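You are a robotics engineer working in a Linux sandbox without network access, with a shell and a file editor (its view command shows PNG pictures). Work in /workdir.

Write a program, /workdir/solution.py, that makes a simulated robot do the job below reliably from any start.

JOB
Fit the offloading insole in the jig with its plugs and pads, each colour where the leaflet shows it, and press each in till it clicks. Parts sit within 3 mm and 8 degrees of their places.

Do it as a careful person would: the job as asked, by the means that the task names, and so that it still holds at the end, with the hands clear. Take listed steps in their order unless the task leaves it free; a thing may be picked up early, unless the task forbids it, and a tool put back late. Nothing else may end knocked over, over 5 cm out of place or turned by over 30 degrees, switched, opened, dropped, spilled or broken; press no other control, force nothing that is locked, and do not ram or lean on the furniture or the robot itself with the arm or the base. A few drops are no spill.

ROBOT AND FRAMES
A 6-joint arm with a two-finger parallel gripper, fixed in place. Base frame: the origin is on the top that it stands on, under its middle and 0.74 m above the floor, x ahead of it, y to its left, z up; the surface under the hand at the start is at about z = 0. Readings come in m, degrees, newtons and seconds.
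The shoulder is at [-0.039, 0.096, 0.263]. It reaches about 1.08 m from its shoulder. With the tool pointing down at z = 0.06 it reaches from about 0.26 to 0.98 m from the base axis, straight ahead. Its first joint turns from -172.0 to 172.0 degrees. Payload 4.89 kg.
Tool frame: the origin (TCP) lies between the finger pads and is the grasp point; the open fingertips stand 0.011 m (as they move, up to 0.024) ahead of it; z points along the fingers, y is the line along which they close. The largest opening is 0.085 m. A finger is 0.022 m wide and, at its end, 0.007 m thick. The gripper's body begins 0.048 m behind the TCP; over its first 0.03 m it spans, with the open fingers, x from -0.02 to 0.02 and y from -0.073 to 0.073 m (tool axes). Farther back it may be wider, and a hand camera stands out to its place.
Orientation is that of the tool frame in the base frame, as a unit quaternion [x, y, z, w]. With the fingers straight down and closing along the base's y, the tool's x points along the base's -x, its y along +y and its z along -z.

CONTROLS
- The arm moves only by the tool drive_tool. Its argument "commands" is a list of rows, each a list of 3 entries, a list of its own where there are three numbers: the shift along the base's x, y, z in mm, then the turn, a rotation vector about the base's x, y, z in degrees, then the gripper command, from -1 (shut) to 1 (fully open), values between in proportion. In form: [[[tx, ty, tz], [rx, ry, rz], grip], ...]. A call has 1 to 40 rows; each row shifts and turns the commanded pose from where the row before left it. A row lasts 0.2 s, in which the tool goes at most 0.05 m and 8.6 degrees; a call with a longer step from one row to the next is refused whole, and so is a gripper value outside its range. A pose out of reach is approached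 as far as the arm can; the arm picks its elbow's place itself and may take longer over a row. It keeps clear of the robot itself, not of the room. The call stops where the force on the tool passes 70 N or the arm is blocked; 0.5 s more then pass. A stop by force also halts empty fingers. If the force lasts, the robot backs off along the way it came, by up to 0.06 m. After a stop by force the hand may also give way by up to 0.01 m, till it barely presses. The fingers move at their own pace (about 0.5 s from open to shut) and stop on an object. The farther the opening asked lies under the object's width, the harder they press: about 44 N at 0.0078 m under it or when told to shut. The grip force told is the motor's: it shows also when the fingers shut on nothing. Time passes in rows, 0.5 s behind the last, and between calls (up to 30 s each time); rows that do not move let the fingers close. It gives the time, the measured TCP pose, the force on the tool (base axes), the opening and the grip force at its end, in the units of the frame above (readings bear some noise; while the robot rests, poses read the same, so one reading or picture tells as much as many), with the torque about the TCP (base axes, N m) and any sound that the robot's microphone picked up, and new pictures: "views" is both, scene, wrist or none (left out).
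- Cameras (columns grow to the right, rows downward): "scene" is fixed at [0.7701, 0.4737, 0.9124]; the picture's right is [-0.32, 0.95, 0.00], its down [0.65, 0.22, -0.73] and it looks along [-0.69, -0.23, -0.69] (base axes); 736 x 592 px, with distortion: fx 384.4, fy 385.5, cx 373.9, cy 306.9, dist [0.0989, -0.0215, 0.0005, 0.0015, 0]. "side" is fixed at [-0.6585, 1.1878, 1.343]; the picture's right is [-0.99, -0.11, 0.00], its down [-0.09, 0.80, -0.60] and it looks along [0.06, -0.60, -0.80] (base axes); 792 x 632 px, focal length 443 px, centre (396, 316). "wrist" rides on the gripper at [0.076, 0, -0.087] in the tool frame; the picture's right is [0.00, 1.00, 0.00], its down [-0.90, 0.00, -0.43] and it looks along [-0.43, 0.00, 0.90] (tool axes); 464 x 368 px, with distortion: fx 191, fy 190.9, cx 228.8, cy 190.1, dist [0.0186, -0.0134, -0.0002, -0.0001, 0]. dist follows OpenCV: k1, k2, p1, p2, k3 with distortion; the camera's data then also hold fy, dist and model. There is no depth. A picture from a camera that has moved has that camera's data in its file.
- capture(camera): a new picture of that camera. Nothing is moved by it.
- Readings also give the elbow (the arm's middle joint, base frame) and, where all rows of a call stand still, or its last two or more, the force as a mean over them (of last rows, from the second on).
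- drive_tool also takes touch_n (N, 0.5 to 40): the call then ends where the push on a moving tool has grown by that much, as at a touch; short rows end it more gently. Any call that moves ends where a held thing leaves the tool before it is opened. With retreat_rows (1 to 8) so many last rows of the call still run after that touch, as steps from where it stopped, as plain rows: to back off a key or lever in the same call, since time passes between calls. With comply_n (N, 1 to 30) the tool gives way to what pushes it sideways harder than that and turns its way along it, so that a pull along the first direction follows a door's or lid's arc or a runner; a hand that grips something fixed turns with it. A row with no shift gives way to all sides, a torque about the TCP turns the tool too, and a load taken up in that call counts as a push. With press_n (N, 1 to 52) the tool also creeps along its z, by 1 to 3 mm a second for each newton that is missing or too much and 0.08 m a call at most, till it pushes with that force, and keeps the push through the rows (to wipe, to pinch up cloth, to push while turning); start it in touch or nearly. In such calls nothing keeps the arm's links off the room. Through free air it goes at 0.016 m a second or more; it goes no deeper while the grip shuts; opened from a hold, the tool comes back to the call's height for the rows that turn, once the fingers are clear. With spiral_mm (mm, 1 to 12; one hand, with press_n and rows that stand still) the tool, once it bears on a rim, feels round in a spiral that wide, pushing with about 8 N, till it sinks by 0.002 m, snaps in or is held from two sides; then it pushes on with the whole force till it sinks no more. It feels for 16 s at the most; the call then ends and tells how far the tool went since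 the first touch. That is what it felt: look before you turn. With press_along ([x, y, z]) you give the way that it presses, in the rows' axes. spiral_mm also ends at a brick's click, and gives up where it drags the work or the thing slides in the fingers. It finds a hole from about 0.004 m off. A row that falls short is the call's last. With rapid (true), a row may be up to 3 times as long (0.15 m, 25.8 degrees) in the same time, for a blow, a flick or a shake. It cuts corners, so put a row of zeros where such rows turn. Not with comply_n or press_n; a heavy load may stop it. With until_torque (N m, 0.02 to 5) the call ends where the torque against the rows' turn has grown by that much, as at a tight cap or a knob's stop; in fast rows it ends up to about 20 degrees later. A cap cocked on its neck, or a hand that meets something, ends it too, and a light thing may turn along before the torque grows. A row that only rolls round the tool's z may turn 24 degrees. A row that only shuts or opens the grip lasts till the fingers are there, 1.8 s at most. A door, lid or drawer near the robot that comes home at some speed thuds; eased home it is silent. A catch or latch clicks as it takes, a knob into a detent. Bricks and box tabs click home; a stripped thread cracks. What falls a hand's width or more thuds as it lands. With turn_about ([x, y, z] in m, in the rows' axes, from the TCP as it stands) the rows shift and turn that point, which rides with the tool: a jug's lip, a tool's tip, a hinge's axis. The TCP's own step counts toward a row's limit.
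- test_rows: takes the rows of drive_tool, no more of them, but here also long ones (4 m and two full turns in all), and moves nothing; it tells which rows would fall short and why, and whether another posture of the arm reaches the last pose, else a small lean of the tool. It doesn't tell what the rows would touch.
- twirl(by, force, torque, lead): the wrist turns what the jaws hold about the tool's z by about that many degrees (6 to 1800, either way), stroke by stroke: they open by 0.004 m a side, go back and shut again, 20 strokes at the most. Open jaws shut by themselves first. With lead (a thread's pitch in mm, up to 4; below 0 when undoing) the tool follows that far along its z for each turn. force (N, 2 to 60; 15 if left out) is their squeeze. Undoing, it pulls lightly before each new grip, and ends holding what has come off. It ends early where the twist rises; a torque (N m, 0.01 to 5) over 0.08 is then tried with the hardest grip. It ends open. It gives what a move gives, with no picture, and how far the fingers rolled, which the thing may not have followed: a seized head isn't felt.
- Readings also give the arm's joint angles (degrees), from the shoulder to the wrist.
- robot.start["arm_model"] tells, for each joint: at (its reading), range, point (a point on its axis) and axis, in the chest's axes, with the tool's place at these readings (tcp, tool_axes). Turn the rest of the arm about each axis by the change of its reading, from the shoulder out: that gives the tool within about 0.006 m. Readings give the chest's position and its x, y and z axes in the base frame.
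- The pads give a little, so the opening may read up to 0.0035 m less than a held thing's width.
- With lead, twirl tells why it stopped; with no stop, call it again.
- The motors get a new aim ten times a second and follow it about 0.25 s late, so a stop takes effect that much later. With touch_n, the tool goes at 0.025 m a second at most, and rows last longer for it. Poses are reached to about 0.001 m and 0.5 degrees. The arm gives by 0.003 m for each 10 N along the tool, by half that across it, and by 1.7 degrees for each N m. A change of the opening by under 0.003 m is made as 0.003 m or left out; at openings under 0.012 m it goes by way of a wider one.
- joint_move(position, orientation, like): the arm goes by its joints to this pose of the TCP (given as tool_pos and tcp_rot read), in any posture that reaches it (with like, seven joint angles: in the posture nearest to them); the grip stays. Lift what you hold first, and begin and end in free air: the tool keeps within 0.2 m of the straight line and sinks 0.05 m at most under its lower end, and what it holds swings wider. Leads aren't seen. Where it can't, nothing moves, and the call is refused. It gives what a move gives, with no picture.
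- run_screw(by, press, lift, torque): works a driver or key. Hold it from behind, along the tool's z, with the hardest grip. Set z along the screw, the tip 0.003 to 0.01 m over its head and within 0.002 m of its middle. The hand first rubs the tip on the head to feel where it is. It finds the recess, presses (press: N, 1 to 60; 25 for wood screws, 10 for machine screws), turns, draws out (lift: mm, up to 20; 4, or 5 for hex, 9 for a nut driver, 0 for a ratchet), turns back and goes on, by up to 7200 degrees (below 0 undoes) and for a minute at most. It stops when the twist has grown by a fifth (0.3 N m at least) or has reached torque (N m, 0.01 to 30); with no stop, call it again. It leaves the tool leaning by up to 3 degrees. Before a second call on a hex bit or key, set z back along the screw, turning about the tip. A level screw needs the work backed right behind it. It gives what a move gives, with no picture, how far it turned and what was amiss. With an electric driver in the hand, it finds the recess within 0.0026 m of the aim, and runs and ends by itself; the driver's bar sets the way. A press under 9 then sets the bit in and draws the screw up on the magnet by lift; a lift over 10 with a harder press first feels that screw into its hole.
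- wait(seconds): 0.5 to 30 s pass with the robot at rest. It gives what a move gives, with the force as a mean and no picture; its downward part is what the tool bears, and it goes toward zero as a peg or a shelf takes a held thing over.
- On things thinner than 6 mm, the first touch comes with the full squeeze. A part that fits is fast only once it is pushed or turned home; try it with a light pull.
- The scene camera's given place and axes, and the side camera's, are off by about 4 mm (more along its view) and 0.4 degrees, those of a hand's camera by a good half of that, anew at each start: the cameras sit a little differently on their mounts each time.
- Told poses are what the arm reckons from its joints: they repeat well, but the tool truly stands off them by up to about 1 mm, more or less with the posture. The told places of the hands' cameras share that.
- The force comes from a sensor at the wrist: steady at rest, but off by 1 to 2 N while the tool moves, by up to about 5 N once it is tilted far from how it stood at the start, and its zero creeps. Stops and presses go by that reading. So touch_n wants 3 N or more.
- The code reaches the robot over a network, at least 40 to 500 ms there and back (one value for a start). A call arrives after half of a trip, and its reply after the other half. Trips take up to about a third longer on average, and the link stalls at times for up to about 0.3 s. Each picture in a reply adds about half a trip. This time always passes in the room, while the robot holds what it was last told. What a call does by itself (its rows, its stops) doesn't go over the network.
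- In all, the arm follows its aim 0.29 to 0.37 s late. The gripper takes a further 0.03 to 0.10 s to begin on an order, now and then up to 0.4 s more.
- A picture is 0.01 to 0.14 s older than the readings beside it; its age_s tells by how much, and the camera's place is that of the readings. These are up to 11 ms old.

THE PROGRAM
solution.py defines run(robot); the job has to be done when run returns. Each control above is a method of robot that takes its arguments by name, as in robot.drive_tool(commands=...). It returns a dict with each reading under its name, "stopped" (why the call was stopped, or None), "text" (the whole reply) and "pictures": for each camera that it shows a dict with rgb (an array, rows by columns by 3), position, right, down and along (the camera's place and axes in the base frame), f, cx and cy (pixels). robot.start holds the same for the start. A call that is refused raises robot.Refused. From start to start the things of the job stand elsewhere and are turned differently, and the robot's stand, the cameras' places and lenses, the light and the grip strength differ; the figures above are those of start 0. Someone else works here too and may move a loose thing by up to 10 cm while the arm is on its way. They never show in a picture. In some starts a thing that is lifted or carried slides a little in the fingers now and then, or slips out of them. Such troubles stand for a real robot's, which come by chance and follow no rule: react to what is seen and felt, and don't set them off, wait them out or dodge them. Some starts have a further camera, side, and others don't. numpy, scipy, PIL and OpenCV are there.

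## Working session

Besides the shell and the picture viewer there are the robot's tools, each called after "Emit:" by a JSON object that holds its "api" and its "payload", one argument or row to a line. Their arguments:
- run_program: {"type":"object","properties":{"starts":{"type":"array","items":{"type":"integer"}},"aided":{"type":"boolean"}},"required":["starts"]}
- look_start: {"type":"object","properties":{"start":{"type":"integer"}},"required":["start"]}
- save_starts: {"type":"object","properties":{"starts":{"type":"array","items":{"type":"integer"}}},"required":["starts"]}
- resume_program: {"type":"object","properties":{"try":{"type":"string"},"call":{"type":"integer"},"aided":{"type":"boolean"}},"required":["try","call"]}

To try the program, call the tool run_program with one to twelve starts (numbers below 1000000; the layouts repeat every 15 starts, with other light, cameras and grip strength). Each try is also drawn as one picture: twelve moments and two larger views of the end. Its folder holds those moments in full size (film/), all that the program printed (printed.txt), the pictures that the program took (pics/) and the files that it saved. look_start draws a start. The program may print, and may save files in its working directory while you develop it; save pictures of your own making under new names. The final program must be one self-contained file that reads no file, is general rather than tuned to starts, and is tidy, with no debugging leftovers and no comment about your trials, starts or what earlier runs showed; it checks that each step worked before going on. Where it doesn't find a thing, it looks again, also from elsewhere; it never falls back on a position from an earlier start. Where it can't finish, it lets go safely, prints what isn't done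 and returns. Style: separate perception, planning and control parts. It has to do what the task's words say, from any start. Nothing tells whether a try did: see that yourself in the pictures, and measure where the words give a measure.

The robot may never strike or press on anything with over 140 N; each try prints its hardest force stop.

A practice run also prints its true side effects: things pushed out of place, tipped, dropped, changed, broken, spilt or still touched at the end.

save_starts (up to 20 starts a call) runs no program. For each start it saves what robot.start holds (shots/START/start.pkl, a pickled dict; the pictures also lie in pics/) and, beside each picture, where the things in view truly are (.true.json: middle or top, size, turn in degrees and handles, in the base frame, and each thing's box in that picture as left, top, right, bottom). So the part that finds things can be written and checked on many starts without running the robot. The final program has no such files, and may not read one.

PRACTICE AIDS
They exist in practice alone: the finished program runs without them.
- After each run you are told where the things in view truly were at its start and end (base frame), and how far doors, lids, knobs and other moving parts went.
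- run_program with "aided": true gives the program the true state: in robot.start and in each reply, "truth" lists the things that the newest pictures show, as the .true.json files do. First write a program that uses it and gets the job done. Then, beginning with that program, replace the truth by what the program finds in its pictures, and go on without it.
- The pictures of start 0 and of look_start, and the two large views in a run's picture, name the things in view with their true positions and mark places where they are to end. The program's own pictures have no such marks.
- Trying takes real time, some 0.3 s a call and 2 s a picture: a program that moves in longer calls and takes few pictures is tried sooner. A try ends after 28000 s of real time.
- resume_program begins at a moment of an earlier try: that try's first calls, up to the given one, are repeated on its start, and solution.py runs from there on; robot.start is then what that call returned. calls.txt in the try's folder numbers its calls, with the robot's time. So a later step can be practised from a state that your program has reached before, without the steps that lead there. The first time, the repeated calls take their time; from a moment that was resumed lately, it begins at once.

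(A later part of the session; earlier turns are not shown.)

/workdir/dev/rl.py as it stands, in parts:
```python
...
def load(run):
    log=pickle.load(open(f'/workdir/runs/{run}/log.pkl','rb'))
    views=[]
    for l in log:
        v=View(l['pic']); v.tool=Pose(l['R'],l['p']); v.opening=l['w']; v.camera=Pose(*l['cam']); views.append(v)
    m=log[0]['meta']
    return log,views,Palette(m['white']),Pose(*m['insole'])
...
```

Emit:
{"api": "run_program", "payload": {
  "starts": [121]
}}

```text
start 121: the program ran to its end; ended at 1212 s after 683 calls; force stops 0; side effects: none; picture: runs/026_start121/film.png
truly, at the start (base frame, m): heel plug middle [0.327, 0.611, 0.013], turned -18.0 degrees; arch pad middle [0.399, 0.572, 0.015], turned -21.0 degrees; side wedge middle [0.307, -0.144, 0.014], turned 4.0 degrees; forefoot dome middle [0.36, 0.048, 0.014], turned -102.0 degrees; toe bar middle [0.221, 0.613, 0.014], turned 42.0 degrees; soft plug middle [0.384, -0.013, 0.013], turned 131.0 degrees; medium plug middle [0.319, 0.689, 0.013], turned 120.0 degrees; firm plug middle [0.348, -0.236, 0.007], turned -160.0 degrees; firm plug middle [0.183, 0.489, 0.013], turned -78.0 degrees; soft plug middle [0.126, 0.637, 0.013], turned -112.0 degrees; insole leaflet middle [0.528, 0.228, 0.133], turned -86.0 degrees; offloading insole middle [0.221, 0.23, 0.017], turned -90.0 degrees; insole jig middle [0.225, 0.23, 0.01], turned -90.0 degrees
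truly, at the end (base frame, m): heel plug middle [0.221, 0.338, 0.019], turned -36.0 degrees; arch pad middle [0.235, 0.262, 0.023], turned -90.0 degrees; side wedge middle [0.199, 0.265, 0.021], turned -90.0 degrees; forefoot dome middle [0.221, 0.206, 0.022], turned -90.0 degrees; toe bar middle [0.211, 0.138, 0.021], turned -91.0 degrees; soft plug middle [0.247, 0.114, 0.019], turned 150.0 degrees; medium plug middle [0.186, 0.18, 0.019], turned 90.0 degrees; firm plug middle [0.203, 0.172, 0.019], turned -90.0 degrees; firm plug middle [0.221, 0.166, 0.019], turned -90.0 degrees; medium plug middle [0.239, 0.164, 0.019], turned -90.0 degrees; soft plug middle [0.257, 0.167, 0.019], turned -90.0 degrees; offloading insole middle [0.221, 0.23, 0.017], turned -90.0 degrees; insole jig middle [0.225, 0.23, 0.01], turned -90.0 degrees; insole leaflet middle [0.528, 0.228, 0.133], turned -86.0 degrees; insole right board middle [0.26, -0.087, 0.004], turned -89.0 degrees; insole left board middle [0.256, 0.566, 0.004], turned -93.0 degrees
.0 misfit 0.29 low 8.0
[1000.0 #106]   grip asked 16.6 reads 23.6 force 49
[1001.7 #107]   held [-0.36 -0.35  0.08 -0.01  0.22  0.37]
[1006.8 #108]   insole [ 0.08 -0.03 -0.03  0.03  0.01 -0.21] share 1.00
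[1006.8 #108]   held [ 0.56  0.13 -0.1   0.02 -0.35  0.04]
[1010.4 #108]   entry 4 [-0.59 -0.31 -3.09 -0.  ] [0.2, 0.0, -0.3] [0.01, -0.02, 0.0]
[1018.2 #108]   feel in bed_in short 3.2 [-0.1, 0.7, 0.8]
[1019.7 #108]    ['heard: snap'] [0.0, 0.7, 2.1] z 55.3
arch: the green part clicked in
[1033.8 #112] fit orange [220.22 612.38  13.56] yaw 41.4 tilt 0.0 misfit 0.37 low 8.1
[1033.8 #112]   no direct plan
[1033.8 #112]   move [218.03 622.71  33.33] lean 0 dip -0 head 98 -> [230.3  490.23  33.27] lean 0 dip -0 head 98 w 15.0 open 25.0 flipped False hold [10.53 -0.73 19.77] result tilt 0
[1046.7 #112]   grip asked 8.0 reads 14.8 force 51
[1058.1 #112] flip to True
[1081.8 #116] fit orange [231.22 478.55  13.74] yaw 37.2 tilt 0.0 misfit 0.23 low 8.2
[1092.8 #116]   grip asked 8.0 reads 14.0 force 42
[1094.5 #117]   held [-0.3   0.24  0.06  0.    0.05 -2.31]
[1101.2 #118]   insole [ 0.3  -0.1  -0.19  0.03  0.03 -0.1 ] share 0.97
[1101.2 #118]   held [ 0.01  0.29 -0.05  0.01 -0.17 -1.75]
[1107.0 #118]   entry 4 [ 0.24 -0.16 -0.93  0.04] [0.3, 0.7, 5.6] [0.03, -0.01, 0.01]
[1110.7 #118]   entry 14 [-0.16 -0.16 -1.93  0.18] [1.0, 2.1, -0.2] [-0.02, -0.08, 0.01]
[1118.6 #118]   feel in bed_in short 3.0 [0.2, -0.4, 1.5]
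[1122.5 #118]    ['heard: snap'] [1.7, -0.1, 25.0] z 49.9
toe bar: the orange part clicked in
[1137.2 #122] fit teal [355.44  58.04  10.62] yaw -102.8 tilt 18.5 misfit 0.29 low -0.0
[1137.2 #122]   move [355.12  59.8   30.4 ] lean 18 dip 18 head -88 -> [360.03 124.6   25.22] lean 0 dip -0 head -88 w 27.0 open 37.0 flipped True hold [ 4.58  0.64 19.32] result tilt 0
[1153.5 #122]   grip asked 20.0 reads 26.8 force 50
[1175.8 #126] fit teal [361.3  129.87   5.59] yaw -103.4 tilt 0.0 misfit 0.17 low 0.1
[1185.9 #126]   grip asked 20.0 reads 27.2 force 50
[1187.6 #127]   held [ 0.4  -0.29  0.12  0.    0.03 -0.56]
[1191.7 #128]   insole [-0.44 -0.55  0.01  0.03  0.   -0.01] share 1.00
[1191.7 #128]   held [ 0.15 -0.05 -0.06  0.   -0.19  0.08]
[1195.3 #128]   entry 4 [ 0.24 -0.22 -3.06 -0.02] [-0.3, 1.2, 0.4] [-0.09, -0.06, 0.01]
[1203.3 #128]   feel in bed_in short 3.4 [-0.6, 0.3, 0.9]
[1205.9 #128]    ['heard: snap'] [0.8, 2.6, 13.3] z 53.0
forefoot dome: the teal part clicked in
[1211.1 #129] lacking []
All parts are fitted.
[1211.1 #129] end; cpu 49
```

```bash
cd /workdir && sed -n '/^third ball: the blue part clicked/,/^fourth ball: the blue part clicked/p' runs/026_start121/printed.txt | cut -c1-220; grep -n STOP runs/026_start121/printed.txt | cut -c1-200; sed -n 305,405p runs/025_start121/calls.txt | awk '{printf "%s:%s%s ", $1,$2,substr($4,1,1)} END{print ""}'
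```

```text
third ball: the blue part clicked in
[ 552.8 # 64] fit blue [ 348.47 -236.03    7.17] yaw 20.2 tilt 89.4 misfit 0.54 low 0.1
[ 552.8 # 64]   way up 0.00 at 0.094
[ 562.4 # 65]   way up 1.75 at 0.094
[ 562.4 # 65]   explore 4 [  0.35  -0.25   0.06 109.78  18.39   6.09] [  0.27  -0.01   0.06 109.78 -37.64 -13.54]
[ 562.4 # 65]   move [ 350.95 -243.51   29.57] lean 19 dip 19 head 110 -> [274.54  -5.94  34.66] lean 40 dip -40 head 110 w 16.2 open 26.2 flipped True hold [-0.    0.   23.74] result tilt 30
[ 576.3 # 65]   grip asked 9.2 reads 14.8 force 29
[ 577.4 # 65]   STOP stopped in row 3: the held thing left the tool; the commanded pose is now the measured one [0.3524, -0.2486, 0.0437] [-62.9, 45.7, 0.0, 99.4, -54.3, -86.9, 7.0]
fourth ball: the blue part slipped; trying again
[ 598.6 # 69] fit blue [ 346.51 -233.53    6.96] yaw 31.0 tilt 89.8 misfit 0.74 low -0.1
[ 598.6 # 69]   way up -0.30 at 0.095
[ 610.2 # 70]   way up -2.42 at 0.096
[ 610.2 # 70]   move [ 351.39 -251.61   24.2 ] lean 61 dip -60 head -66 -> [292.58 -14.56  36.05] lean 20 dip 20 head -156 w 16.2 open 26.2 flipped False hold [-6.   -0.   24.74] result tilt 10
[ 610.2 # 70] flip to False
[ 636.2 # 70]   grip asked 9.2 reads 9.2 force 0
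[ 637.5 # 70]   grip asked 26.2 reads 26.0 force 0
fourth ball: the blue part wasn't gripped; trying again
[ 638.8 # 70] flip to True
[ 665.8 # 74] fit blue [ 344.98 -228.82    7.51] yaw 49.8 tilt 89.7 misfit 0.82 low 0.0
[ 665.8 # 74]   way up 0.00 at 0.094
[ 677.4 # 75]   way up -1.02 at 0.095
[ 677.4 # 75]   move [ 343.15 -231.42   33.07] lean 7 dip 7 head 57 -> [279.49 -20.16  41.15] lean 0 dip -0 head 57 w 10.5 open 20.5 flipped True hold [-0.   -0.25 25.75] result tilt 90
[ 693.5 # 75]   grip asked 3.5 reads 10.4 force 27
[ 725.7 # 79] fit blue [280.11 -20.27  14.88] yaw 57.2 tilt 87.6 misfit 0.53 low 7.7
[ 725.7 # 79]   way up 2.05 at 0.063
[ 725.7 # 79]   explore 4 [  0.29  -0.02   0.07 146.91  -7.87   2.27] [  0.22   0.48   0.06 176.91  -3.24 -59.91]
[ 725.7 # 79]   move [285.96 -20.68  35.72] lean 8 dip -2 head 147 -> [217.51 480.71  31.82] lean 60 dip -60 head 177 w 14.0 open 24.0 flipped True hold [-6.   0.  20.8] result tilt 30
[ 736.6 # 79]   grip asked 7.0 reads 16.0 force 37
[ 738.3 # 79]   explore 4 [  0.29  -0.02   0.07 146.91  -7.87   2.27] [  0.22   0.48   0.06 176.91  -3.24 -59.91]
[ 771.2 # 83] fit blue [227.53 480.2   13.62] yaw 153.3 tilt 0.0 misfit 0.20 low 8.1
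[ 771.2 # 83]   way up 0.35 at 0.062
[ 783.2 # 84]   way up 1.36 at 0.095
[ 796.0 # 84]   grip asked 7.0 reads 14.0 force 31
[ 797.7 # 85]   held [-0.38 -0.39  0.07 -0.01  0.01  0.34]
[ 802.4 # 86]   insole [ 0.01 -0.37 -0.04 -0.    0.06 -0.36] share 0.99
[ 802.4 # 86]   held [-0.14 -0.09 -0.01 -0.    0.01  0.42]
[ 806.0 # 86]   entry 4 [ 0.07 -0.32 -2.72 -0.02] [0.2, 0.6, 0.0] [-0.08, 0.03, 0.0]
[ 813.5 # 86]   feel in bed_in short 3.2 [0.0, 0.2, 1.1]
[ 816.1 # 86]    ['heard: snap'] [0.9, 1.2, 16.6] z 48.2
fourth ball: the blue part clicked in
109:[ 577.4 # 65]   STOP stopped in row 3: the held thing left the tool; the commanded pose is now the measured one [0.3524, -0.2486, 0.0437] [-62.9, 45.7, 0.0, 99.4, -54.3, -86.9, 7.0]
305:552.0d 306:553.7d 307:554.0t 308:557.5d 309:557.8c 310:558.2t 311:559.7d 312:559.9c 313:560.4t 314:562.1d 315:562.3c 316:562.9t 317:571.8d 318:572.9d 319:573.1c 320:573.9t 321:582.4d 322:582.7c 323:584.5t 324:590.6d 325:594.1d 326:596.0d 327:597.3d 328:598.6d 329:599.0t 330:600.5d 331:600.7c 332:601.1t 333:605.5d 334:605.7c 335:606.1t 336:608.0d 337:608.2c 338:608.7t 339:615.6d 340:615.9c 341:616.7t 342:621.2d 343:621.4c 344:622.0t 345:630.9d 346:632.6d 347:632.8c 348:634.6t 349:642.1d 350:645.8d 351:651.7d 352:653.5d 353:653.8t 354:656.3d 355:660.6d 356:661.9d 357:663.8d 358:664.1t 359:665.5d 360:665.7c 361:666.1t 362:667.7d 363:668.0c 364:668.4t 365:677.3d 366:678.4d 367:678.7c 368:679.2t 369:685.3d 370:685.5c 371:687.8t 372:691.9d 373:695.6d 374:696.9d 375:698.4d 376:698.8t 377:699.1t 378:706.9d 379:711.0d 380:712.4d 381:714.1d 382:714.4t 383:717.1d 384:717.3c 385:717.8t 386:720.7d 387:720.9c 388:721.3t 389:723.8d 390:724.1c 391:724.6t 392:733.5d 393:734.8d 394:735.1c 395:735.8t 396:744.7d 397:746.9d 398:747.1c 399:747.6t 400:754.7d 401:758.2d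 402:759.5d 403:761.3d 404:761.5c 405:761.9t 
```

```bash
cd /workdir && cat > solution.py <<'E'
def run(robot):
    print(robot.start["text"])
    robot.capture(camera="wrist")
E
python3 - <<'E'
import glob
for f in sorted(glob.glob('/workdir/runs/02[45]_*/calls.txt')):
    pass
E
ls runs/025_start121/pics | grep png | tr '\n' ' ' | cut -c1-1500
```

```text
000_scene.png 000_side.png 000_wrist.png 003_wrist.png 007_wrist.png 010_wrist.png 015_wrist.png 018_wrist.png 023_wrist.png 027_wrist.png 030_wrist.png 034_wrist.png 037_wrist.png 045_wrist.png 049_wrist.png 052_wrist.png 056_wrist.png 063_wrist.png 068_wrist.png 092_wrist.png 095_wrist.png 099_wrist.png 103_wrist.png 108_wrist.png 112_wrist.png 131_wrist.png 135_wrist.png 138_wrist.png 143_wrist.png 146_wrist.png 151_wrist.png 158_wrist.png 162_wrist.png 176_wrist.png 179_wrist.png 182_wrist.png 187_wrist.png 207_wrist.png 211_wrist.png 214_wrist.png 217_wrist.png 220_wrist.png 227_wrist.png 231_wrist.png 248_wrist.png 252_wrist.png 255_wrist.png 258_wrist.png 261_wrist.png 280_wrist.png 283_wrist.png 286_wrist.png 290_wrist.png 293_wrist.png 299_wrist.png 303_wrist.png 316_wrist.png 319_wrist.png 322_wrist.png 327_wrist.png 333_wrist.png 337_wrist.png 352_wrist.png 355_wrist.png 358_wrist.png 363_wrist.png 366_wrist.png 375_wrist.png 379_wrist.png 382_wrist.png 385_wrist.png 388_wrist.png 392_wrist.png 406_wrist.png 409_wrist.png 414_wrist.png 417_wrist.png 432_wrist.png 435_wrist.png 438_wrist.png 442_wrist.png 446_wrist.png 453_wrist.png 457_wrist.png 474_wrist.png 477_wrist.png 480_wrist.png 484_wrist.png 487_wrist.png 493_wrist.png 497_wrist.png 513_wrist.png 516_wrist.png 519_wrist.png 522_wrist.png 529_wrist.png 533_wrist.png 549_wrist.png 552_wrist.png 555_wrist.png 560_wrist.png 573_wrist.png 576_wrist.png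 579_wrist.png 582_wrist.png 588_wrist.png 593_wrist.png 605
```

Emit:
{"api": "resume_program", "payload": {
  "try": "025_start121",
  "call": 351
}}

```text
start 121: the program ran to its end; ended at 652 s after 1 calls; force stops 0; side effects: io hex2 is still touched; picture: runs/027_start121/film.png
truly, at the start (base frame, m): heel plug middle [0.327, 0.611, 0.013], turned -18.0 degrees; arch pad middle [0.399, 0.572, 0.015], turned -21.0 degrees; side wedge middle [0.307, -0.144, 0.014], turned 4.0 degrees; forefoot dome middle [0.36, 0.048, 0.014], turned -102.0 degrees; toe bar middle [0.221, 0.613, 0.014], turned 42.0 degrees; soft plug middle [0.384, -0.013, 0.013], turned 131.0 degrees; medium plug middle [0.319, 0.689, 0.013], turned 120.0 degrees; firm plug middle [0.348, -0.236, 0.007], turned -160.0 degrees; firm plug middle [0.183, 0.489, 0.013], turned -78.0 degrees; soft plug middle [0.126, 0.637, 0.013], turned -112.0 degrees; insole leaflet middle [0.528, 0.228, 0.133], turned -86.0 degrees; offloading insole middle [0.221, 0.23, 0.017], turned -90.0 degrees; insole jig middle [0.225, 0.23, 0.01], turned -90.0 degrees
truly, at the end (base frame, m): heel plug middle [0.327, 0.611, 0.013], turned -18.0 degrees; arch pad middle [0.399, 0.572, 0.015], turned -21.0 degrees; side wedge middle [0.307, -0.143, 0.014], turned 5.0 degrees; forefoot dome middle [0.359, 0.05, 0.014], turned -102.0 degrees; toe bar middle [0.221, 0.613, 0.014], turned 42.0 degrees; firm plug middle [0.345, -0.234, 0.007], turned -146.0 degrees; insole right board middle [0.26, -0.091, 0.004], turned -90.0 degrees
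time: 651.7
tool_pos: [0.3455, -0.2343, 0.0326]
tcp_rot: [-0.297, 0.955, 0.008, 0.003]
force: [-0.2, -0.1, 0.4]
mean force: [-0.1, 0.04, 0.55]
ft_torque: [0.01, -0.03, 0.01]
gripper_width: 0.0104
finger_force: 26.8
joint angles: [-61.0, 35.4, 0.0, 113.8, -31.7, -89.5, 84.5]
elbow: [0.186, -0.2121, 0.6101]
joints allow a turn about the tool's z of: [90.0, -260.0]
chest position: [-0.0002, 0.0001, 0.263]
chest axes: [[1.0, 0.0, 0.0], [0.0, 1.0, 0.0], [0.0, 0.0, 1.0]]
```

```bash
cd /workdir && python3 - <<'E'
import re
L=[l.split() for l in open('/workdir/runs/025_start121/calls.txt')]
t=[0]+[float(l[1]) for l in L]
s=''.join({'test_rows':'t','drive_tool':'D','capture':'c','joint_move':'J'}[l[3]] for l in L)
for m in re.finditer('D{3,}',s):
    print(m.start()+1,'-',m.end(),'t=%.0f'%t[m.start()],' '.join('%.1f'%(t[i+1]-t[i]) for i in range(m.start(),m.end())))
E
```

```text
47 - 50 t=75 2.1 3.5 1.3 1.5
56 - 68 t=88 1.7 1.1 1.1 1.7 3.7 1.3 1.5 1.6 3.2 1.3 1.3 1.3 1.7
92 - 95 t=158 7.3 3.5 1.8 1.7
97 - 100 t=173 2.5 4.5 1.3 1.9
125 - 128 t=233 6.9 3.7 2.0 1.5
134 - 142 t=252 1.6 1.8 1.7 1.5 1.6 3.1 1.3 1.3 1.7
157 - 160 t=297 3.5 3.3 1.9 1.6
162 - 165 t=308 1.5 4.7 1.7 1.7
188 - 191 t=336 5.3 3.5 1.7 1.7
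197 - 206 t=353 1.7 1.1 1.7 1.3 1.6 1.5 3.2 1.3 1.3 1.7
226 - 230 t=399 8.9 1.3 3.5 1.7 1.7
232 - 235 t=416 2.1 4.5 1.3 1.7
255 - 258 t=462 4.3 3.5 2.0 1.7
264 - 272 t=478 1.7 1.7 1.3 1.5 1.5 3.1 1.3 1.3 1.7
287 - 290 t=516 5.5 3.7 1.8 1.7
296 - 306 t=534 1.7 1.7 3.8 1.3 1.5 1.5 2.9 1.4 1.3 1.3 1.7
324 - 328 t=584 6.1 3.5 1.9 1.3 1.3
349 - 352 t=635 7.5 3.7 5.9 1.8
354 - 357 t=654 2.5 4.3 1.3 1.9
372 - 375 t=688 4.1 3.7 1.3 1.5
378 - 381 t=699 7.8 4.1 1.4 1.7
400 - 403 t=748 7.1 3.5 1.3 1.8
409 - 418 t=766 1.7 1.1 1.7 1.3 1.6 1.5 3.2 1.3 1.3 1.7
439 - 442 t=819 3.3 3.8 1.3 1.5
448 - 456 t=834 1.7 1.7 1.3 1.5 1.5 3.0 1.3 1.3 1.7
473 - 476 t=874 4.9 3.3 2.0 1.5
482 - 491 t=892 2.6 1.7 1.5 1.5 2.0 3.0 1.3 1.3 1.4 1.7
509 - 512 t=940 4.1 3.5 1.9 1.8
514 - 517 t=952 1.7 4.6 1.3 1.7
531 - 534 t=973 4.3 3.5 1.9 1.7
540 - 548 t=990 1.6 1.8 1.2 1.8 1.7 3.1 1.3 1.6 1.5
563 - 566 t=1027 4.3 3.5 2.0 1.7
568 - 571 t=1039 1.8 4.3 1.3 1.7
588 - 591 t=1073 4.7 3.6 1.5 1.7
597 - 606 t=1091 1.7 1.7 2.0 1.5 1.7 3.3 1.3 1.3 1.4 1.7
620 - 623 t=1126 4.7 3.7 1.4 1.5
625 - 628 t=1137 1.5 4.5 1.3 1.8
642 - 645 t=1159 3.3 3.5 2.0 1.7
651 - 660 t=1174 1.7 1.7 1.3 1.5 1.5 3.2 1.3 1.3 1.3 1.7
```

Emit:
{"api": "resume_program", "payload": {
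  "try": "025_start121",
  "call": 662
}}

```text
start 121: the program ran to its end; ended at 1190 s after 1 calls; force stops 1, the hardest at 87 N; side effects: none; picture: runs/028_start121/film.png
truly, at the start (base frame, m): heel plug middle [0.327, 0.611, 0.013], turned -18.0 degrees; arch pad middle [0.399, 0.572, 0.015], turned -21.0 degrees; side wedge middle [0.307, -0.144, 0.014], turned 4.0 degrees; forefoot dome middle [0.36, 0.048, 0.014], turned -102.0 degrees; toe bar middle [0.221, 0.613, 0.014], turned 42.0 degrees; soft plug middle [0.384, -0.013, 0.013], turned 131.0 degrees; medium plug middle [0.319, 0.689, 0.013], turned 120.0 degrees; firm plug middle [0.348, -0.236, 0.007], turned -160.0 degrees; firm plug middle [0.183, 0.489, 0.013], turned -78.0 degrees; soft plug middle [0.126, 0.637, 0.013], turned -112.0 degrees; insole leaflet middle [0.528, 0.228, 0.133], turned -86.0 degrees; offloading insole middle [0.221, 0.23, 0.017], turned -90.0 degrees; insole jig middle [0.225, 0.23, 0.01], turned -90.0 degrees
truly, at the end (base frame, m): heel plug middle [0.22, 0.338, 0.019], turned -7.0 degrees; arch pad middle [0.235, 0.262, 0.023], turned -89.0 degrees; side wedge middle [0.2, 0.265, 0.026], turned -90.0 degrees; forefoot dome middle [0.362, 0.13, 0.007], turned -102.0 degrees; toe bar middle [0.212, 0.138, 0.025], turned -90.0 degrees; soft plug middle [0.248, 0.114, 0.019], turned 151.0 degrees; medium plug middle [0.186, 0.18, 0.019], turned 90.0 degrees; firm plug middle [0.204, 0.172, 0.019], turned -30.0 degrees; firm plug middle [0.221, 0.166, 0.019], turned -91.0 degrees; medium plug middle [0.239, 0.164, 0.019], turned -89.0 degrees; soft plug middle [0.257, 0.167, 0.019], turned -90.0 degrees; offloading insole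 middle [0.221, 0.23, 0.017], turned -90.0 degrees; insole jig middle [0.225, 0.23, 0.01], turned -90.0 degrees; insole leaflet middle [0.528, 0.228, 0.133], turned -86.0 degrees; insole right board middle [0.26, -0.091, 0.004], turned -90.0 degrees; insole left board middle [0.256, 0.566, 0.004], turned -93.0 degrees
time: 1189.4
tool_pos: [0.2819, 0.2285, 0.1481]
tcp_rot: [0.001, 1.0, 0.0, -0.001]
force: [-0.2, 0.4, 0.3]
ft_torque: [-0.06, -0.03, -0.02]
gripper_width: 0.026
finger_force: 0.0
joint angles: [21.0, 16.0, 0.0, 120.0, -44.1, -90.0, -158.9]
elbow: [0.167, 0.0481, 0.6719]
joints allow a turn about the tool's z of: [330.0, -10.0]
chest position: [-0.0002, 0.0001, 0.263]
chest axes: [[1.0, 0.0, 0.0], [0.0, 1.0, 0.0], [0.0, 0.0, 1.0]]
stops so far: 1, the hardest at 87 N
```

Emit:
{"api": "resume_program", "payload": {
  "try": "025_start121",
  "call": 482
}}

```text
start 121: the program ran to its end; ended at 893 s after 1 calls; force stops 0; side effects: io edge is still touched; picture: runs/029_start121/film.png
truly, at the start (base frame, m): heel plug middle [0.327, 0.611, 0.013], turned -18.0 degrees; arch pad middle [0.399, 0.572, 0.015], turned -21.0 degrees; side wedge middle [0.307, -0.144, 0.014], turned 4.0 degrees; forefoot dome middle [0.36, 0.048, 0.014], turned -102.0 degrees; toe bar middle [0.221, 0.613, 0.014], turned 42.0 degrees; soft plug middle [0.384, -0.013, 0.013], turned 131.0 degrees; medium plug middle [0.319, 0.689, 0.013], turned 120.0 degrees; firm plug middle [0.348, -0.236, 0.007], turned -160.0 degrees; firm plug middle [0.183, 0.489, 0.013], turned -78.0 degrees; soft plug middle [0.126, 0.637, 0.013], turned -112.0 degrees; insole leaflet middle [0.528, 0.228, 0.133], turned -86.0 degrees; offloading insole middle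 [0.221, 0.23, 0.017], turned -90.0 degrees; insole jig middle [0.225, 0.23, 0.01], turned -90.0 degrees
truly, at the end (base frame, m): heel plug middle [0.221, 0.338, 0.019], turned -7.0 degrees; arch pad middle [0.399, 0.572, 0.015], turned -21.0 degrees; side wedge middle [0.197, 0.266, 0.032], turned -90.0 degrees; forefoot dome middle [0.359, 0.05, 0.014], turned -102.0 degrees; toe bar middle [0.221, 0.613, 0.014], turned 42.0 degrees; medium plug middle [0.186, 0.18, 0.019], turned 89.0 degrees; firm plug middle [0.203, 0.172, 0.019], turned -30.0 degrees; firm plug middle [0.221, 0.166, 0.019], turned -91.0 degrees; medium plug middle [0.239, 0.164, 0.019], turned -90.0 degrees; soft plug middle [0.257, 0.167, 0.019], turned -90.0 degrees; offloading insole middle [0.221, 0.23, 0.017], turned -90.0 degrees; insole jig middle [0.225, 0.23, 0.01], turned -90.0 degrees; insole left board middle [0.256, 0.566, 0.004], turned -93.0 degrees; insole leaflet middle [0.528, 0.228, 0.133], turned -86.0 degrees; insole right board middle [0.26, -0.091, 0.004], turned -90.0 degrees
time: 892.8
tool_pos: [0.199, 0.2875, 0.0542]
tcp_rot: [-0.649, 0.76, -0.001, -0.001]
force: [0.0, 0.5, 0.3]
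ft_torque: [-0.06, 0.0, 0.01]
gripper_width: 0.018
finger_force: 51.0
joint angles: [39.5, 28.0, 0.0, 122.8, -29.3, -90.1, 138.5]
elbow: [0.21, 0.1321, 0.6379]
joints allow a turn about the tool's z of: [30.0, -310.0]
chest position: [-0.0002, 0.0001, 0.263]
chest axes: [[1.0, 0.0, 0.0], [0.0, 1.0, 0.0], [0.0, 0.0, 1.0]]
```

Emit:
{"api": "resume_program", "payload": {
  "try": "025_start121",
  "call": 547
}}

```text
start 121: the program ran to its end; ended at 1001 s after 1 calls; force stops 1, the hardest at 87 N; side effects: none; picture: runs/030_start121/film.png
truly, at the start (base frame, m): heel plug middle [0.327, 0.611, 0.013], turned -18.0 degrees; arch pad middle [0.399, 0.572, 0.015], turned -21.0 degrees; side wedge middle [0.307, -0.144, 0.014], turned 4.0 degrees; forefoot dome middle [0.36, 0.048, 0.014], turned -102.0 degrees; toe bar middle [0.221, 0.613, 0.014], turned 42.0 degrees; soft plug middle [0.384, -0.013, 0.013], turned 131.0 degrees; medium plug middle [0.319, 0.689, 0.013], turned 120.0 degrees; firm plug middle [0.348, -0.236, 0.007], turned -160.0 degrees; firm plug middle [0.183, 0.489, 0.013], turned -78.0 degrees; soft plug middle [0.126, 0.637, 0.013], turned -112.0 degrees; insole leaflet middle [0.528, 0.228, 0.133], turned -86.0 degrees; offloading insole middle [0.221, 0.23, 0.017], turned -90.0 degrees; insole jig middle [0.225, 0.23, 0.01], turned -90.0 degrees
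truly, at the end (base frame, m): heel plug middle [0.221, 0.338, 0.019], turned -7.0 degrees; arch pad middle [0.235, 0.262, 0.023], turned -90.0 degrees; side wedge middle [0.2, 0.265, 0.026], turned -90.0 degrees; forefoot dome middle [0.359, 0.05, 0.014], turned -102.0 degrees; toe bar middle [0.221, 0.613, 0.014], turned 42.0 degrees; soft plug middle [0.257, 0.167, 0.019], turned -90.0 degrees; offloading insole middle [0.221, 0.23, 0.017], turned -90.0 degrees; insole jig middle [0.225, 0.23, 0.01], turned -90.0 degrees; insole leaflet middle [0.528, 0.228, 0.133], turned -86.0 degrees; insole left board middle [0.256, 0.566, 0.004], turned -93.0 degrees; insole right board middle [0.26, -0.091, 0.004], turned -90.0 degrees
time: 1001.0
tool_pos: [0.2346, 0.2601, 0.0546]
tcp_rot: [0.637, 0.77, -0.004, 0.0]
force: [1.8, 2.9, 4.4]
ft_torque: [-0.11, 0.03, -0.01]
gripper_width: 0.0
finger_force: 0.0
joint angles: [31.0, 12.5, 0.0, 153.7, 165.7, 90.1, 110.2]
elbow: [0.135, 0.0531, 0.6779]
joints allow a turn about the tool's z of: [60.0, -280.0]
chest position: [-0.0002, 0.0001, 0.263]
chest axes: [[1.0, 0.0, -0.0001], [0.0, 1.0, 0.0], [0.0001, 0.0, 1.0]]
stops so far: 1, the hardest at 87 N
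stopped in row 2: the force on the tool passed its limit at 87 N (the readings are from after the stop); the commanded pose is now the measured one
```

```bash
cd /workdir && sed -n '478,492p;536,549p;660,663p' runs/025_start121/calls.txt | awk '{printf "%s:%s%s ", $1,$2,substr($4,1,1)} END{print ""}'; python3 - <<'E'
import re,glob
for f in sorted(glob.glob('/workdir/runs/0[12]*/calls.txt')):
    L=[l.split() for l in open(f)]
    if len(L)<300: continue
    t=[0]+[float(l[1]) for l in L]
    s=''.join({'test_rows':'t','drive_tool':'D','capture':'c','joint_move':'J'}.get(l[3],'?') for l in L)
    out=[]
    for m in re.finditer('cD{8,}',s):
        d=[t[i+1]-t[i] for i in range(m.start()+1,m.end())]
        out.append('%.1f/%.1f'%(d[-2],d[-1]))
    print(f.split('/')[-2],' '.join(out))
E
```

```text
478:886.1t 479:890.7d 480:892.0d 481:892.2c 482:894.8d 483:896.5d 484:898.0d 485:899.5d 486:901.5d 487:904.5d 488:905.8d 489:907.1d 490:908.5d 491:910.2d 492:910.6t 536:985.3t 537:988.4d 538:989.7d 539:990.0c 540:991.6d 541:993.4d 542:994.6d 543:996.4d 544:998.1d 545:1001.2d 546:1002.5d 547:1004.1d 548:1005.6d 549:1006.0t 660:1190.3d 661:1190.6t 662:1193.7d 663:1194.0c 
010_start0 1.7/4.1 1.6/4.8 1.6/4.1 2.4/1.9 1.7/3.5 1.6/3.4 1.9/3.1 1.6/1.5 1.7/2.9 1.6/3.2 7.5/1.1 1.2/1.3 1.6/1.3 8.9/2.7 1.6/1.3 1.7/1.3 1.7/1.3 1.2/1.5 1.6/1.5 1.6/1.6
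010_start8 1.9/4.8 1.9/5.1 3.6/1.3 1.8/1.8 1.9/4.9 2.1/3.2 1.9/1.5 1.9/2.7 1.8/2.8 1.9/1.8 2.0/2.6 1.9/1.5 1.9/2.7 2.1/3.3 1.9/3.3 1.9/2.1
014_start0 1.2/1.7 1.8/2.6 1.2/1.6 1.3/1.6 1.9/6.9 1.3/1.6 1.2/1.7 1.4/1.7 1.7/1.3 1.2/1.9 1.7/2.9 1.4/3.4 1.8/7.8 1.2/1.7 1.6/1.7
014_start4 1.5/4.4 1.5/5.5 1.5/4.4 1.5/1.1 1.5/7.0 1.6/4.3 1.5/3.0 1.8/3.0 1.5/3.1 1.5/1.1 1.7/3.3 1.8/1.9 1.5/1.5
015_start13 1.1/1.6 1.6/5.4 1.5/4.5 1.6/2.4 1.6/2.2 1.2/1.6 1.2/1.6 1.5/4.9 1.5/2.3 1.6/2.5 1.6/2.6 1.5/2.9 1.6/3.4 1.2/1.6 1.6/1.6
015_start14 1.8/1.8 1.8/3.1 1.7/5.7 1.8/4.8 1.7/2.7 1.8/2.8 1.7/2.2 1.4/1.8 1.7/1.5 1.7/3.5 1.9/2.6 1.8/2.6 2.0/3.4 1.8/5.6 1.7/1.8
015_start5 1.6/3.0 8.9/1.8 1.5/1.3 1.5/3.3 1.5/2.5 1.5/2.6 1.6/2.2 1.6/7.8 2.1/1.7 1.5/2.7 1.6/2.9 1.8/3.2 1.5/1.2 1.8/7.8 1.6/1.5
016_start1 1.3/1.9 2.0/3.7 1.4/1.8 1.6/1.8 2.1/7.1 1.5/1.8 1.5/1.8 1.5/2.0 1.9/3.1 1.8/3.1 1.8/1.7 2.1/2.7 1.4/1.9 1.8/2.3 1.9/1.9
016_start10 1.6/4.4 1.3/1.6 1.2/1.7 1.3/1.6 1.6/4.8 1.3/1.6 1.2/1.7 1.2/1.7 1.6/4.8 1.7/1.9 1.7/3.7 1.6/7.2 1.2/1.7 1.6/1.7
016_start11 1.5/2.5 1.6/2.2 1.6/2.4 1.7/7.9 1.6/1.4 1.6/2.6 1.6/3.4 1.8/1.3 1.8/4.8 1.6/1.3 1.5/1.5 1.6/1.6 1.6/1.5 1.6/1.4 1.8/1.4 1.8/1.5 1.6/1.5 1.6/1.5 1.8/1.4 1.6/1.5 1.6/1.5 1.5/1.5 1.6/3.3 1.7/4.3 1.5/1.5 1.6/2.6 1.7/3.1 1.6/1.6
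016_start6 1.5/4.5 1.6/5.4 1.6/4.4 1.5/2.0 1.5/7.2 1.6/4.4 1.5/3.1 1.8/2.8 1.5/2.4 1.5/2.8 1.5/2.6 1.5/2.0 1.7/1.6
017_start1 1.5/1.8 1.4/1.9 1.3/1.8 1.5/1.9 1.5/1.8 1.4/1.9 1.5/1.9 1.6/1.8 1.4/2.1 1.4/1.9 1.8/1.9
017_start11 1.2/1.6 1.2/1.6 1.3/1.6 1.2/1.6 1.2/1.6 1.2/1.6 1.2/1.9 1.1/1.6 1.2/1.7 1.2/1.8 1.6/1.6
017_start2 1.3/1.7 1.3/1.6 1.3/1.7 1.3/1.7 1.3/1.7 1.3/1.7 1.3/1.6 1.2/1.7 1.3/1.7 1.3/1.7 1.9/1.7
017_start7 1.5/1.8 1.5/1.8 1.4/1.8 1.5/1.8 1.5/2.0 1.4/1.9 1.5/2.0 1.4/1.8 1.9/1.8
018_start12 1.3/1.8 1.4/1.7 1.3/1.8 1.4/1.7 1.3/1.8 1.3/1.7 1.4/1.7 1.3/1.8 1.3/1.7 1.3/1.7 1.3/1.8
018_start3 1.2/1.6 1.2/1.6 1.1/1.7 1.2/1.6 1.2/1.6 1.2/1.6 1.2/1.6 1.2/1.6 1.2/1.6 1.2/1.6 1.2/1.6
018_start7 1.4/1.9 1.4/1.9 1.5/1.8 1.5/1.8 1.5/1.8 1.4/1.8 1.6/2.0 1.4/1.9 1.4/1.9 1.4/1.8 1.4/1.9
018_start9 1.3/1.7 1.3/1.7 1.3/1.7 1.3/1.7 1.3/1.7 1.4/1.8 1.3/1.7 1.3/1.9 1.3/1.7 1.3/1.7
019_start23 1.2/1.6 1.3/1.6 1.2/1.6 1.3/1.4 1.3/1.4 1.3/1.4 1.2/1.9 1.2/1.7 1.3/1.6 1.3/1.6 1.3/1.6
019_start25 1.2/1.7 1.3/1.6 1.2/1.6 1.2/1.6 1.2/1.6 1.3/1.6 1.3/1.6 1.2/1.6 1.3/1.6 1.2/1.6 1.3/1.7
019_start28 1.3/1.7 1.3/1.5 1.3/1.7 1.3/1.8 1.3/1.7 1.2/1.8 1.3/1.7 1.2/1.7 1.2/1.7 1.2/1.7 1.3/1.7
019_start9 1.3/1.7 1.3/1.7 1.4/1.6 1.3/1.7 1.3/1.7 1.3/1.7 1.3/1.9 1.3/1.7 1.3/1.9 1.3/1.7 1.3/1.7
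020_start105 1.3/1.6 1.2/1.7 1.3/1.6 1.2/1.7 1.3/1.6 1.3/1.8 1.3/1.8 1.3/1.7 1.4/1.5 1.3/1.7 1.3/1.8
020_start106 1.4/1.8 1.4/1.7 1.3/1.8 1.3/1.8 1.3/1.8 1.3/1.9 1.3/1.8 1.3/1.8 1.4/1.7 1.4/1.7 1.4/1.7
020_start107 1.3/1.6 1.3/1.7 1.2/1.7 1.2/1.7 1.3/1.7 1.2/1.7 1.3/1.7 1.2/1.7 1.3/1.7 1.3/1.7 1.3/1.6
020_start108 1.1/1.5 1.1/1.5 1.1/1.5 1.1/1.5 1.2/1.5 1.1/1.5 1.1/1.5 1.1/1.5 1.1/1.8 1.1/1.8 1.1/1.5
020_start109 1.2/1.6 1.1/1.6 1.2/1.6 1.1/1.6 1.2/1.6 1.1/1.6 1.2/1.6 1.2/1.5 1.2/1.8 1.2/1.7 1.2/1.5
021_start108 1.1/1.6 1.1/1.5 1.1/1.5 1.1/1.5 1.1/1.5 1.1/1.5 1.1/1.5 1.1/1.6 1.1/1.6 1.1/1.7 1.1/1.7
021_start110 1.1/1.5 1.0/1.5 1.0/1.5 1.1/1.4 1.1/1.5 1.0/1.5 1.1/1.6 1.1/1.4 1.0/1.5 1.1/1.4 1.1/1.4
021_start111 1.2/1.6 1.2/1.6 1.3/1.6 1.2/1.6 1.2/1.7 1.3/1.6 1.3/1.8 1.2/1.7 1.2/1.6 1.2/1.6 1.2/1.6
021_start112 1.3/1.7 1.4/1.7 1.3/1.7 1.3/1.7 1.3/1.7 1.3/1.7 1.3/1.9 1.3/1.7 1.3/1.9 1.3/1.7 1.3/1.7
021_start113 1.2/1.6 1.2/1.6 1.2/1.6 1.2/1.4 1.1/1.4 1.2/1.4 1.1/1.8 1.2/1.5 1.2/1.6 1.2/1.5 1.2/1.6
021_start114 1.2/1.7 1.2/1.7 1.2/1.7 1.3/1.6 1.2/1.7 1.3/1.6 1.2/1.7 1.3/1.6 1.3/1.6 1.3/1.8
024_start114 1.2/1.7 1.3/1.6 1.2/1.7 1.2/1.7 1.2/1.7 1.2/1.7 1.3/1.6 1.2/1.7 1.3/1.6 1.2/1.7 1.3/1.6
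024_start115 1.4/1.7 1.4/1.7 1.4/1.7 1.3/1.8 1.4/1.8 1.4/1.8 1.3/1.8 1.4/1.8 1.4/1.8 1.4/1.7 1.3/1.8
024_start116 1.2/1.6 1.3/1.6 1.2/1.7 1.2/1.6 1.3/1.6 1.2/1.7 1.3/1.6 1.2/1.7 1.2/1.7 1.3/1.6 1.2/1.9
024_start117 1.4/1.7 1.3/1.7 1.3/1.8 1.3/1.7 1.3/1.7 1.4/1.7 1.3/1.8 1.3/1.7 1.3/1.8 1.3/1.8 1.3/1.8
024_start118 1.2/1.5 1.3/1.5 1.1/1.5 1.1/1.6 1.2/1.5 1.2/1.5 1.2/1.5 1.1/1.6 1.2/1.5 1.1/1.5 1.1/1.5
024_start119 1.1/1.6 1.1/1.5 1.1/1.6 2.0/2.5 1.1/1.5 1.1/1.5 1.1/1.5 1.1/1.5 1.1/1.5 1.1/1.8 1.1/1.6
025_start120 1.4/1.9 1.5/1.8 1.4/1.8 1.5/1.8 1.4/1.8 1.5/1.8 1.3/2.1 1.4/1.8 1.5/1.9 1.4/1.9 1.4/1.8
025_start121 1.3/1.7 1.3/1.7 1.3/1.7 1.3/1.7 1.3/1.7 1.3/1.7 1.3/1.7 1.4/1.7 1.6/1.5 1.4/1.7 1.3/1.7
025_start122 1.1/1.4 1.1/1.4 1.1/1.4 1.1/1.4 1.1/1.5 1.1/1.4 1.0/1.7 1.1/1.5 1.0/1.5 1.1/1.4 1.0/1.5
025_start123 1.1/1.5 1.1/1.5 1.1/1.5 1.1/1.5 1.1/1.5 1.1/1.5 1.2/1.5 1.1/1.5 1.1/1.5 1.1/1.5 1.1/1.5
025_start124 1.3/1.6 1.3/1.6 1.3/1.7 1.3/1.6 1.3/1.7 1.3/1.6 1.2/1.9 1.3/1.6 1.3/1.9 1.2/1.7 1.2/1.7
026_start121 1.3/1.7 1.4/1.7 1.3/1.7 1.3/1.8 1.4/1.7 1.3/1.7 1.3/1.7 1.3/1.7 1.5/1.5 1.3/1.8 1.3/1.7
027_start121 1.3/1.7 1.3/1.7 1.3/1.7 1.3/1.7 1.3/1.7
028_start121 1.3/1.7 1.3/1.7 1.3/1.7 1.3/1.7 1.3/1.7 1.3/1.7 1.3/1.7 1.3/1.7 1.5/1.5 1.4/1.7 1.3/1.7
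029_start121 1.3/1.7 1.3/1.7 1.3/1.7 1.3/1.7 1.3/1.7 1.3/1.7 1.3/1.7
```

```bash
cd /workdir; grep -B8 -A5 "passed its limit" runs/014_start0/printed.txt | cut -c1-230; for f in runs/01[5-9]*/printed.txt runs/026*/printed.txt; do echo "$(echo $f | cut -d/ -f2) $(grep -B2 '^arch: the green part clicked' $f | head -2 | tr '\n' ' ' | cut -c1-170)"; done; grep -h "heard: snap" runs/026*/printed.txt
```

```text
side wedge: the purple part clicked in
[ 795.7 # 97] flip to False
[ 820.8 #101] fit green [398.31 647.64  13.19] yaw -132.5 tilt 0.0 misfit 0.35 low 7.7
[ 832.4 #101]   grip asked 16.6 reads 23.5 force 26
[ 833.9 #102]   held [-1.42  0.57  0.08  0.01  0.14 -1.42]
[ 838.7 #103]   insole [ 0.23 -0.43  0.09  0.06 -0.02 -0.09] share 0.97
[ 838.7 #103]   held [ 0.35  0.01 -0.02  0.02 -0.23 -0.25]
[ 842.0 #103]   entry [ 0.07  0.06 -1.45] [-0.2, 0.7, 4.8] 
[ 845.1 #103]   STOP stopped in row 2: the force on the tool passed its limit at 100 N (the readings are from after the stop); the commanded pose is now the measured one [0.234, 0.2506, 0.0473] [29.1, 13.8, 0.0, 155.1, 168.3, 89.9
[ 845.1 #103]   entry [-0.43 -0.14 -4.55] [6.0, 13.0, -6.8] {'press_n': 8, 'spiral_mm': 3}
[ 853.3 #103]   feel in bed_in short 3.6 [1.0, 0.1, -0.3]
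[ 854.6 #103]    ['heard: snap'] [2.2, 0.5, 1.0] z 54.9
arch: the green part clicked in
[ 867.2 #107] fit orange [244.5  624.01  13.68] yaw -140.3 tilt 0.0 misfit 1.03 low 8.2
015_start1 
015_start13 [1049.0 #129]   feel in bed_in short 3.1 [-0.5, 0.3, 1.7] [1051.4 #129]    ['heard: snap'] [-5.9, 0.5, 20.8] z 54.3 
015_start14 [ 854.3 # 97]   feel in bed_in short 3.3 [-0.1, 0.5, 1.3] [ 860.9 # 97]    ['heard: snap'] [-9.1, -0.7, 36.6] z 54.2 
015_start5 [ 658.3 # 85]   feel in bed_in short 3.3 [-0.2, -0.7, 1.0] [ 664.1 # 85]    ['heard: snap'] [-4.7, -9.1, 34.0] z 54.4 
016_start1 
016_start10 [1105.7 #124]   feel in bed_in short 3.3 [0.4, 0.0, 0.9] [1106.9 #124]    ['heard: snap'] [-4.9, -3.9, 29.7] z 54.9 
016_start11 [1334.4 #166]   feel in bed_in short 3.3 [0.3, -0.9, 1.8] [1340.4 #166]    ['heard: snap'] [-2.5, 9.4, 34.2] z 54.2 
016_start6 [ 729.3 # 90]   feel in bed_in short 3.4 [-0.6, -0.3, 1.0] [ 734.0 # 90]    ['heard: snap'] [-6.7, 4.8, 27.9] z 54.5 
017_start1 [1257.3 #135]   feel in bed_in short 3.9 [-0.2, 0.1, -0.3] [1258.7 #135]    ['heard: snap'] [-3.2, -1.2, 14.1] z 55.1 
017_start11 [ 676.5 # 85]   entry 4 [-0.5  -0.44 -2.52 -0.04] [0.8, -0.6, 0.4] [0.09, 0.1, 0.01] [ 689.1 # 85]    ['heard: snap'] [-0.9, 5.9, 29.0] z 54.3 
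017_start2 [ 744.3 # 87]   feel in bed_in short 2.9 [1.4, -0.4, 2.4] [ 749.5 # 87]    ['heard: snap'] [-2.7, -6.3, 31.7] z 54.1 
017_start7 [1133.9 #161]   feel in bed_in short 3.1 [-1.3, -1.4, 1.7] [1141.0 #161]    ['heard: snap'] [-8.5, 5.3, 37.5] z 54.1 
018_start12 [ 958.5 #100]   feel in bed_in short 3.7 [-0.2, 1.1, 1.3] [ 961.2 #100]    ['heard: snap'] [1.1, 1.3, 15.5] z 54.7 
018_start3 [ 938.8 #121]   feel in bed_in short 3.7 [-0.6, 1.2, 1.1] [ 943.6 #121]    ['heard: snap'] [-3.0, 9.4, 28.4] z 55.0 
018_start7 [1027.5 #109]   feel in bed_in short 3.3 [-0.9, -0.9, 1.1] [1033.2 #109]    ['heard: snap'] [-7.2, 1.6, 30.3] z 54.2 
018_start9 [1144.4 #152]   feel in bed_in short 3.1 [-0.3, 0.4, 0.5] [1150.9 #152]    ['heard: snap'] [-5.4, 6.0, 34.7] z 53.8 
019_start23 [ 811.7 #104]   feel in bed_in short 3.5 [0.4, 0.9, 0.0] [ 816.7 #104]    ['heard: snap'] [-7.5, 0.8, 31.9] z 54.6 
019_start25 [ 912.4 # 97]   feel in bed_in short 3.5 [0.3, 0.4, 0.1] [ 917.3 # 97]    ['heard: snap'] [1.8, 2.0, 29.7] z 54.5 
019_start28 [ 889.1 # 96]   feel in bed_in short 3.5 [0.6, -1.6, 0.5] [ 893.0 # 96]    ['heard: snap'] [-4.9, -1.1, 24.2] z 54.8 
019_start9 [ 743.6 # 86]   feel in bed_in short 3.3 [0.0, -0.5, 0.7] [ 750.1 # 86]    ['heard: snap'] [-8.4, 6.0, 35.9] z 53.8 
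026_start121 [1018.2 #108]   feel in bed_in short 3.2 [-0.1, 0.7, 0.8] [1019.7 #108]    ['heard: snap'] [0.0, 0.7, 2.1] z 55.3 
[ 102.0 # 16]    ['heard: snap'] [1.3, 0.6, 25.0] z 48.3
[ 254.6 # 31]    ['heard: snap'] [0.8, 0.3, 17.7] z 48.2
[ 368.7 # 43]    ['heard: snap'] [0.7, 0.8, 16.4] z 48.3
[ 475.1 # 54]    ['heard: snap'] [0.8, 0.7, 17.0] z 48.2
[ 532.0 # 60]    ['heard: snap'] [2.5, 0.3, 22.7] z 48.2
[ 816.1 # 86]    ['heard: snap'] [0.9, 1.2, 16.6] z 48.2
[ 868.0 # 92]    ['heard: snap'] [-3.1, -1.8, 18.1] z 48.4
[ 929.8 # 98]    ['heard: snap'] [2.3, 0.7, 22.6] z 50.3
[1019.7 #108]    ['heard: snap'] [0.0, 0.7, 2.1] z 55.3
[1122.5 #118]    ['heard: snap'] [1.7, -0.1, 25.0] z 49.9
[1205.9 #128]    ['heard: snap'] [0.8, 2.6, 13.3] z 53.0
```

```bash
cd /workdir && python3 -c "
import pickle
s=pickle.load(open('shots/1/start.pkl','rb')); print(s['arm_model']['range'])"
cat > solution.py <<'E'
def run(robot):
    def go(rows, tag, **k):
        r = robot.drive_tool(commands=[[list(x), [0, 0, 0], -1] for x in rows], **k)
        extra = [l[:70] for l in r["text"].splitlines() if l.startswith(("heard", "stopped", "out of"))]
        print(tag, r["tool_pos"], r["force"], "elbow", r["joint angles"][3], extra)
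        return r
    print(robot.start["tool_pos"], robot.start["force"])
    for i in range(14):
        r = go([(0, 0, -1)], "arch")
        if "snap" in r["text"] or r["stopped"]: break
    go([(0, 0, 10)] * 2, "up")
    for dx, dy in ((-15, 8), (0, 12), (0, 12), (0, 14), (22, 10), (3, 25)):
        go([(dx, dy, 0)], "side")
        go([(0, 0, -1)] * 40, "feel", touch_n=5)
        for i in range(2):
            r = go([(0, 0, -1.5)] * 2, "  press")
            if r["stopped"]: break
        go([(0, 0, 10)] * 2, "up")
E
```

```text
[[-170.0, 170.0], [-95.0, 112.0], [0.0, 0.0], [2.0, 164.0], [-66.0, 273.0], [-170.0, 170.0], [-175.0, 175.0]]
```

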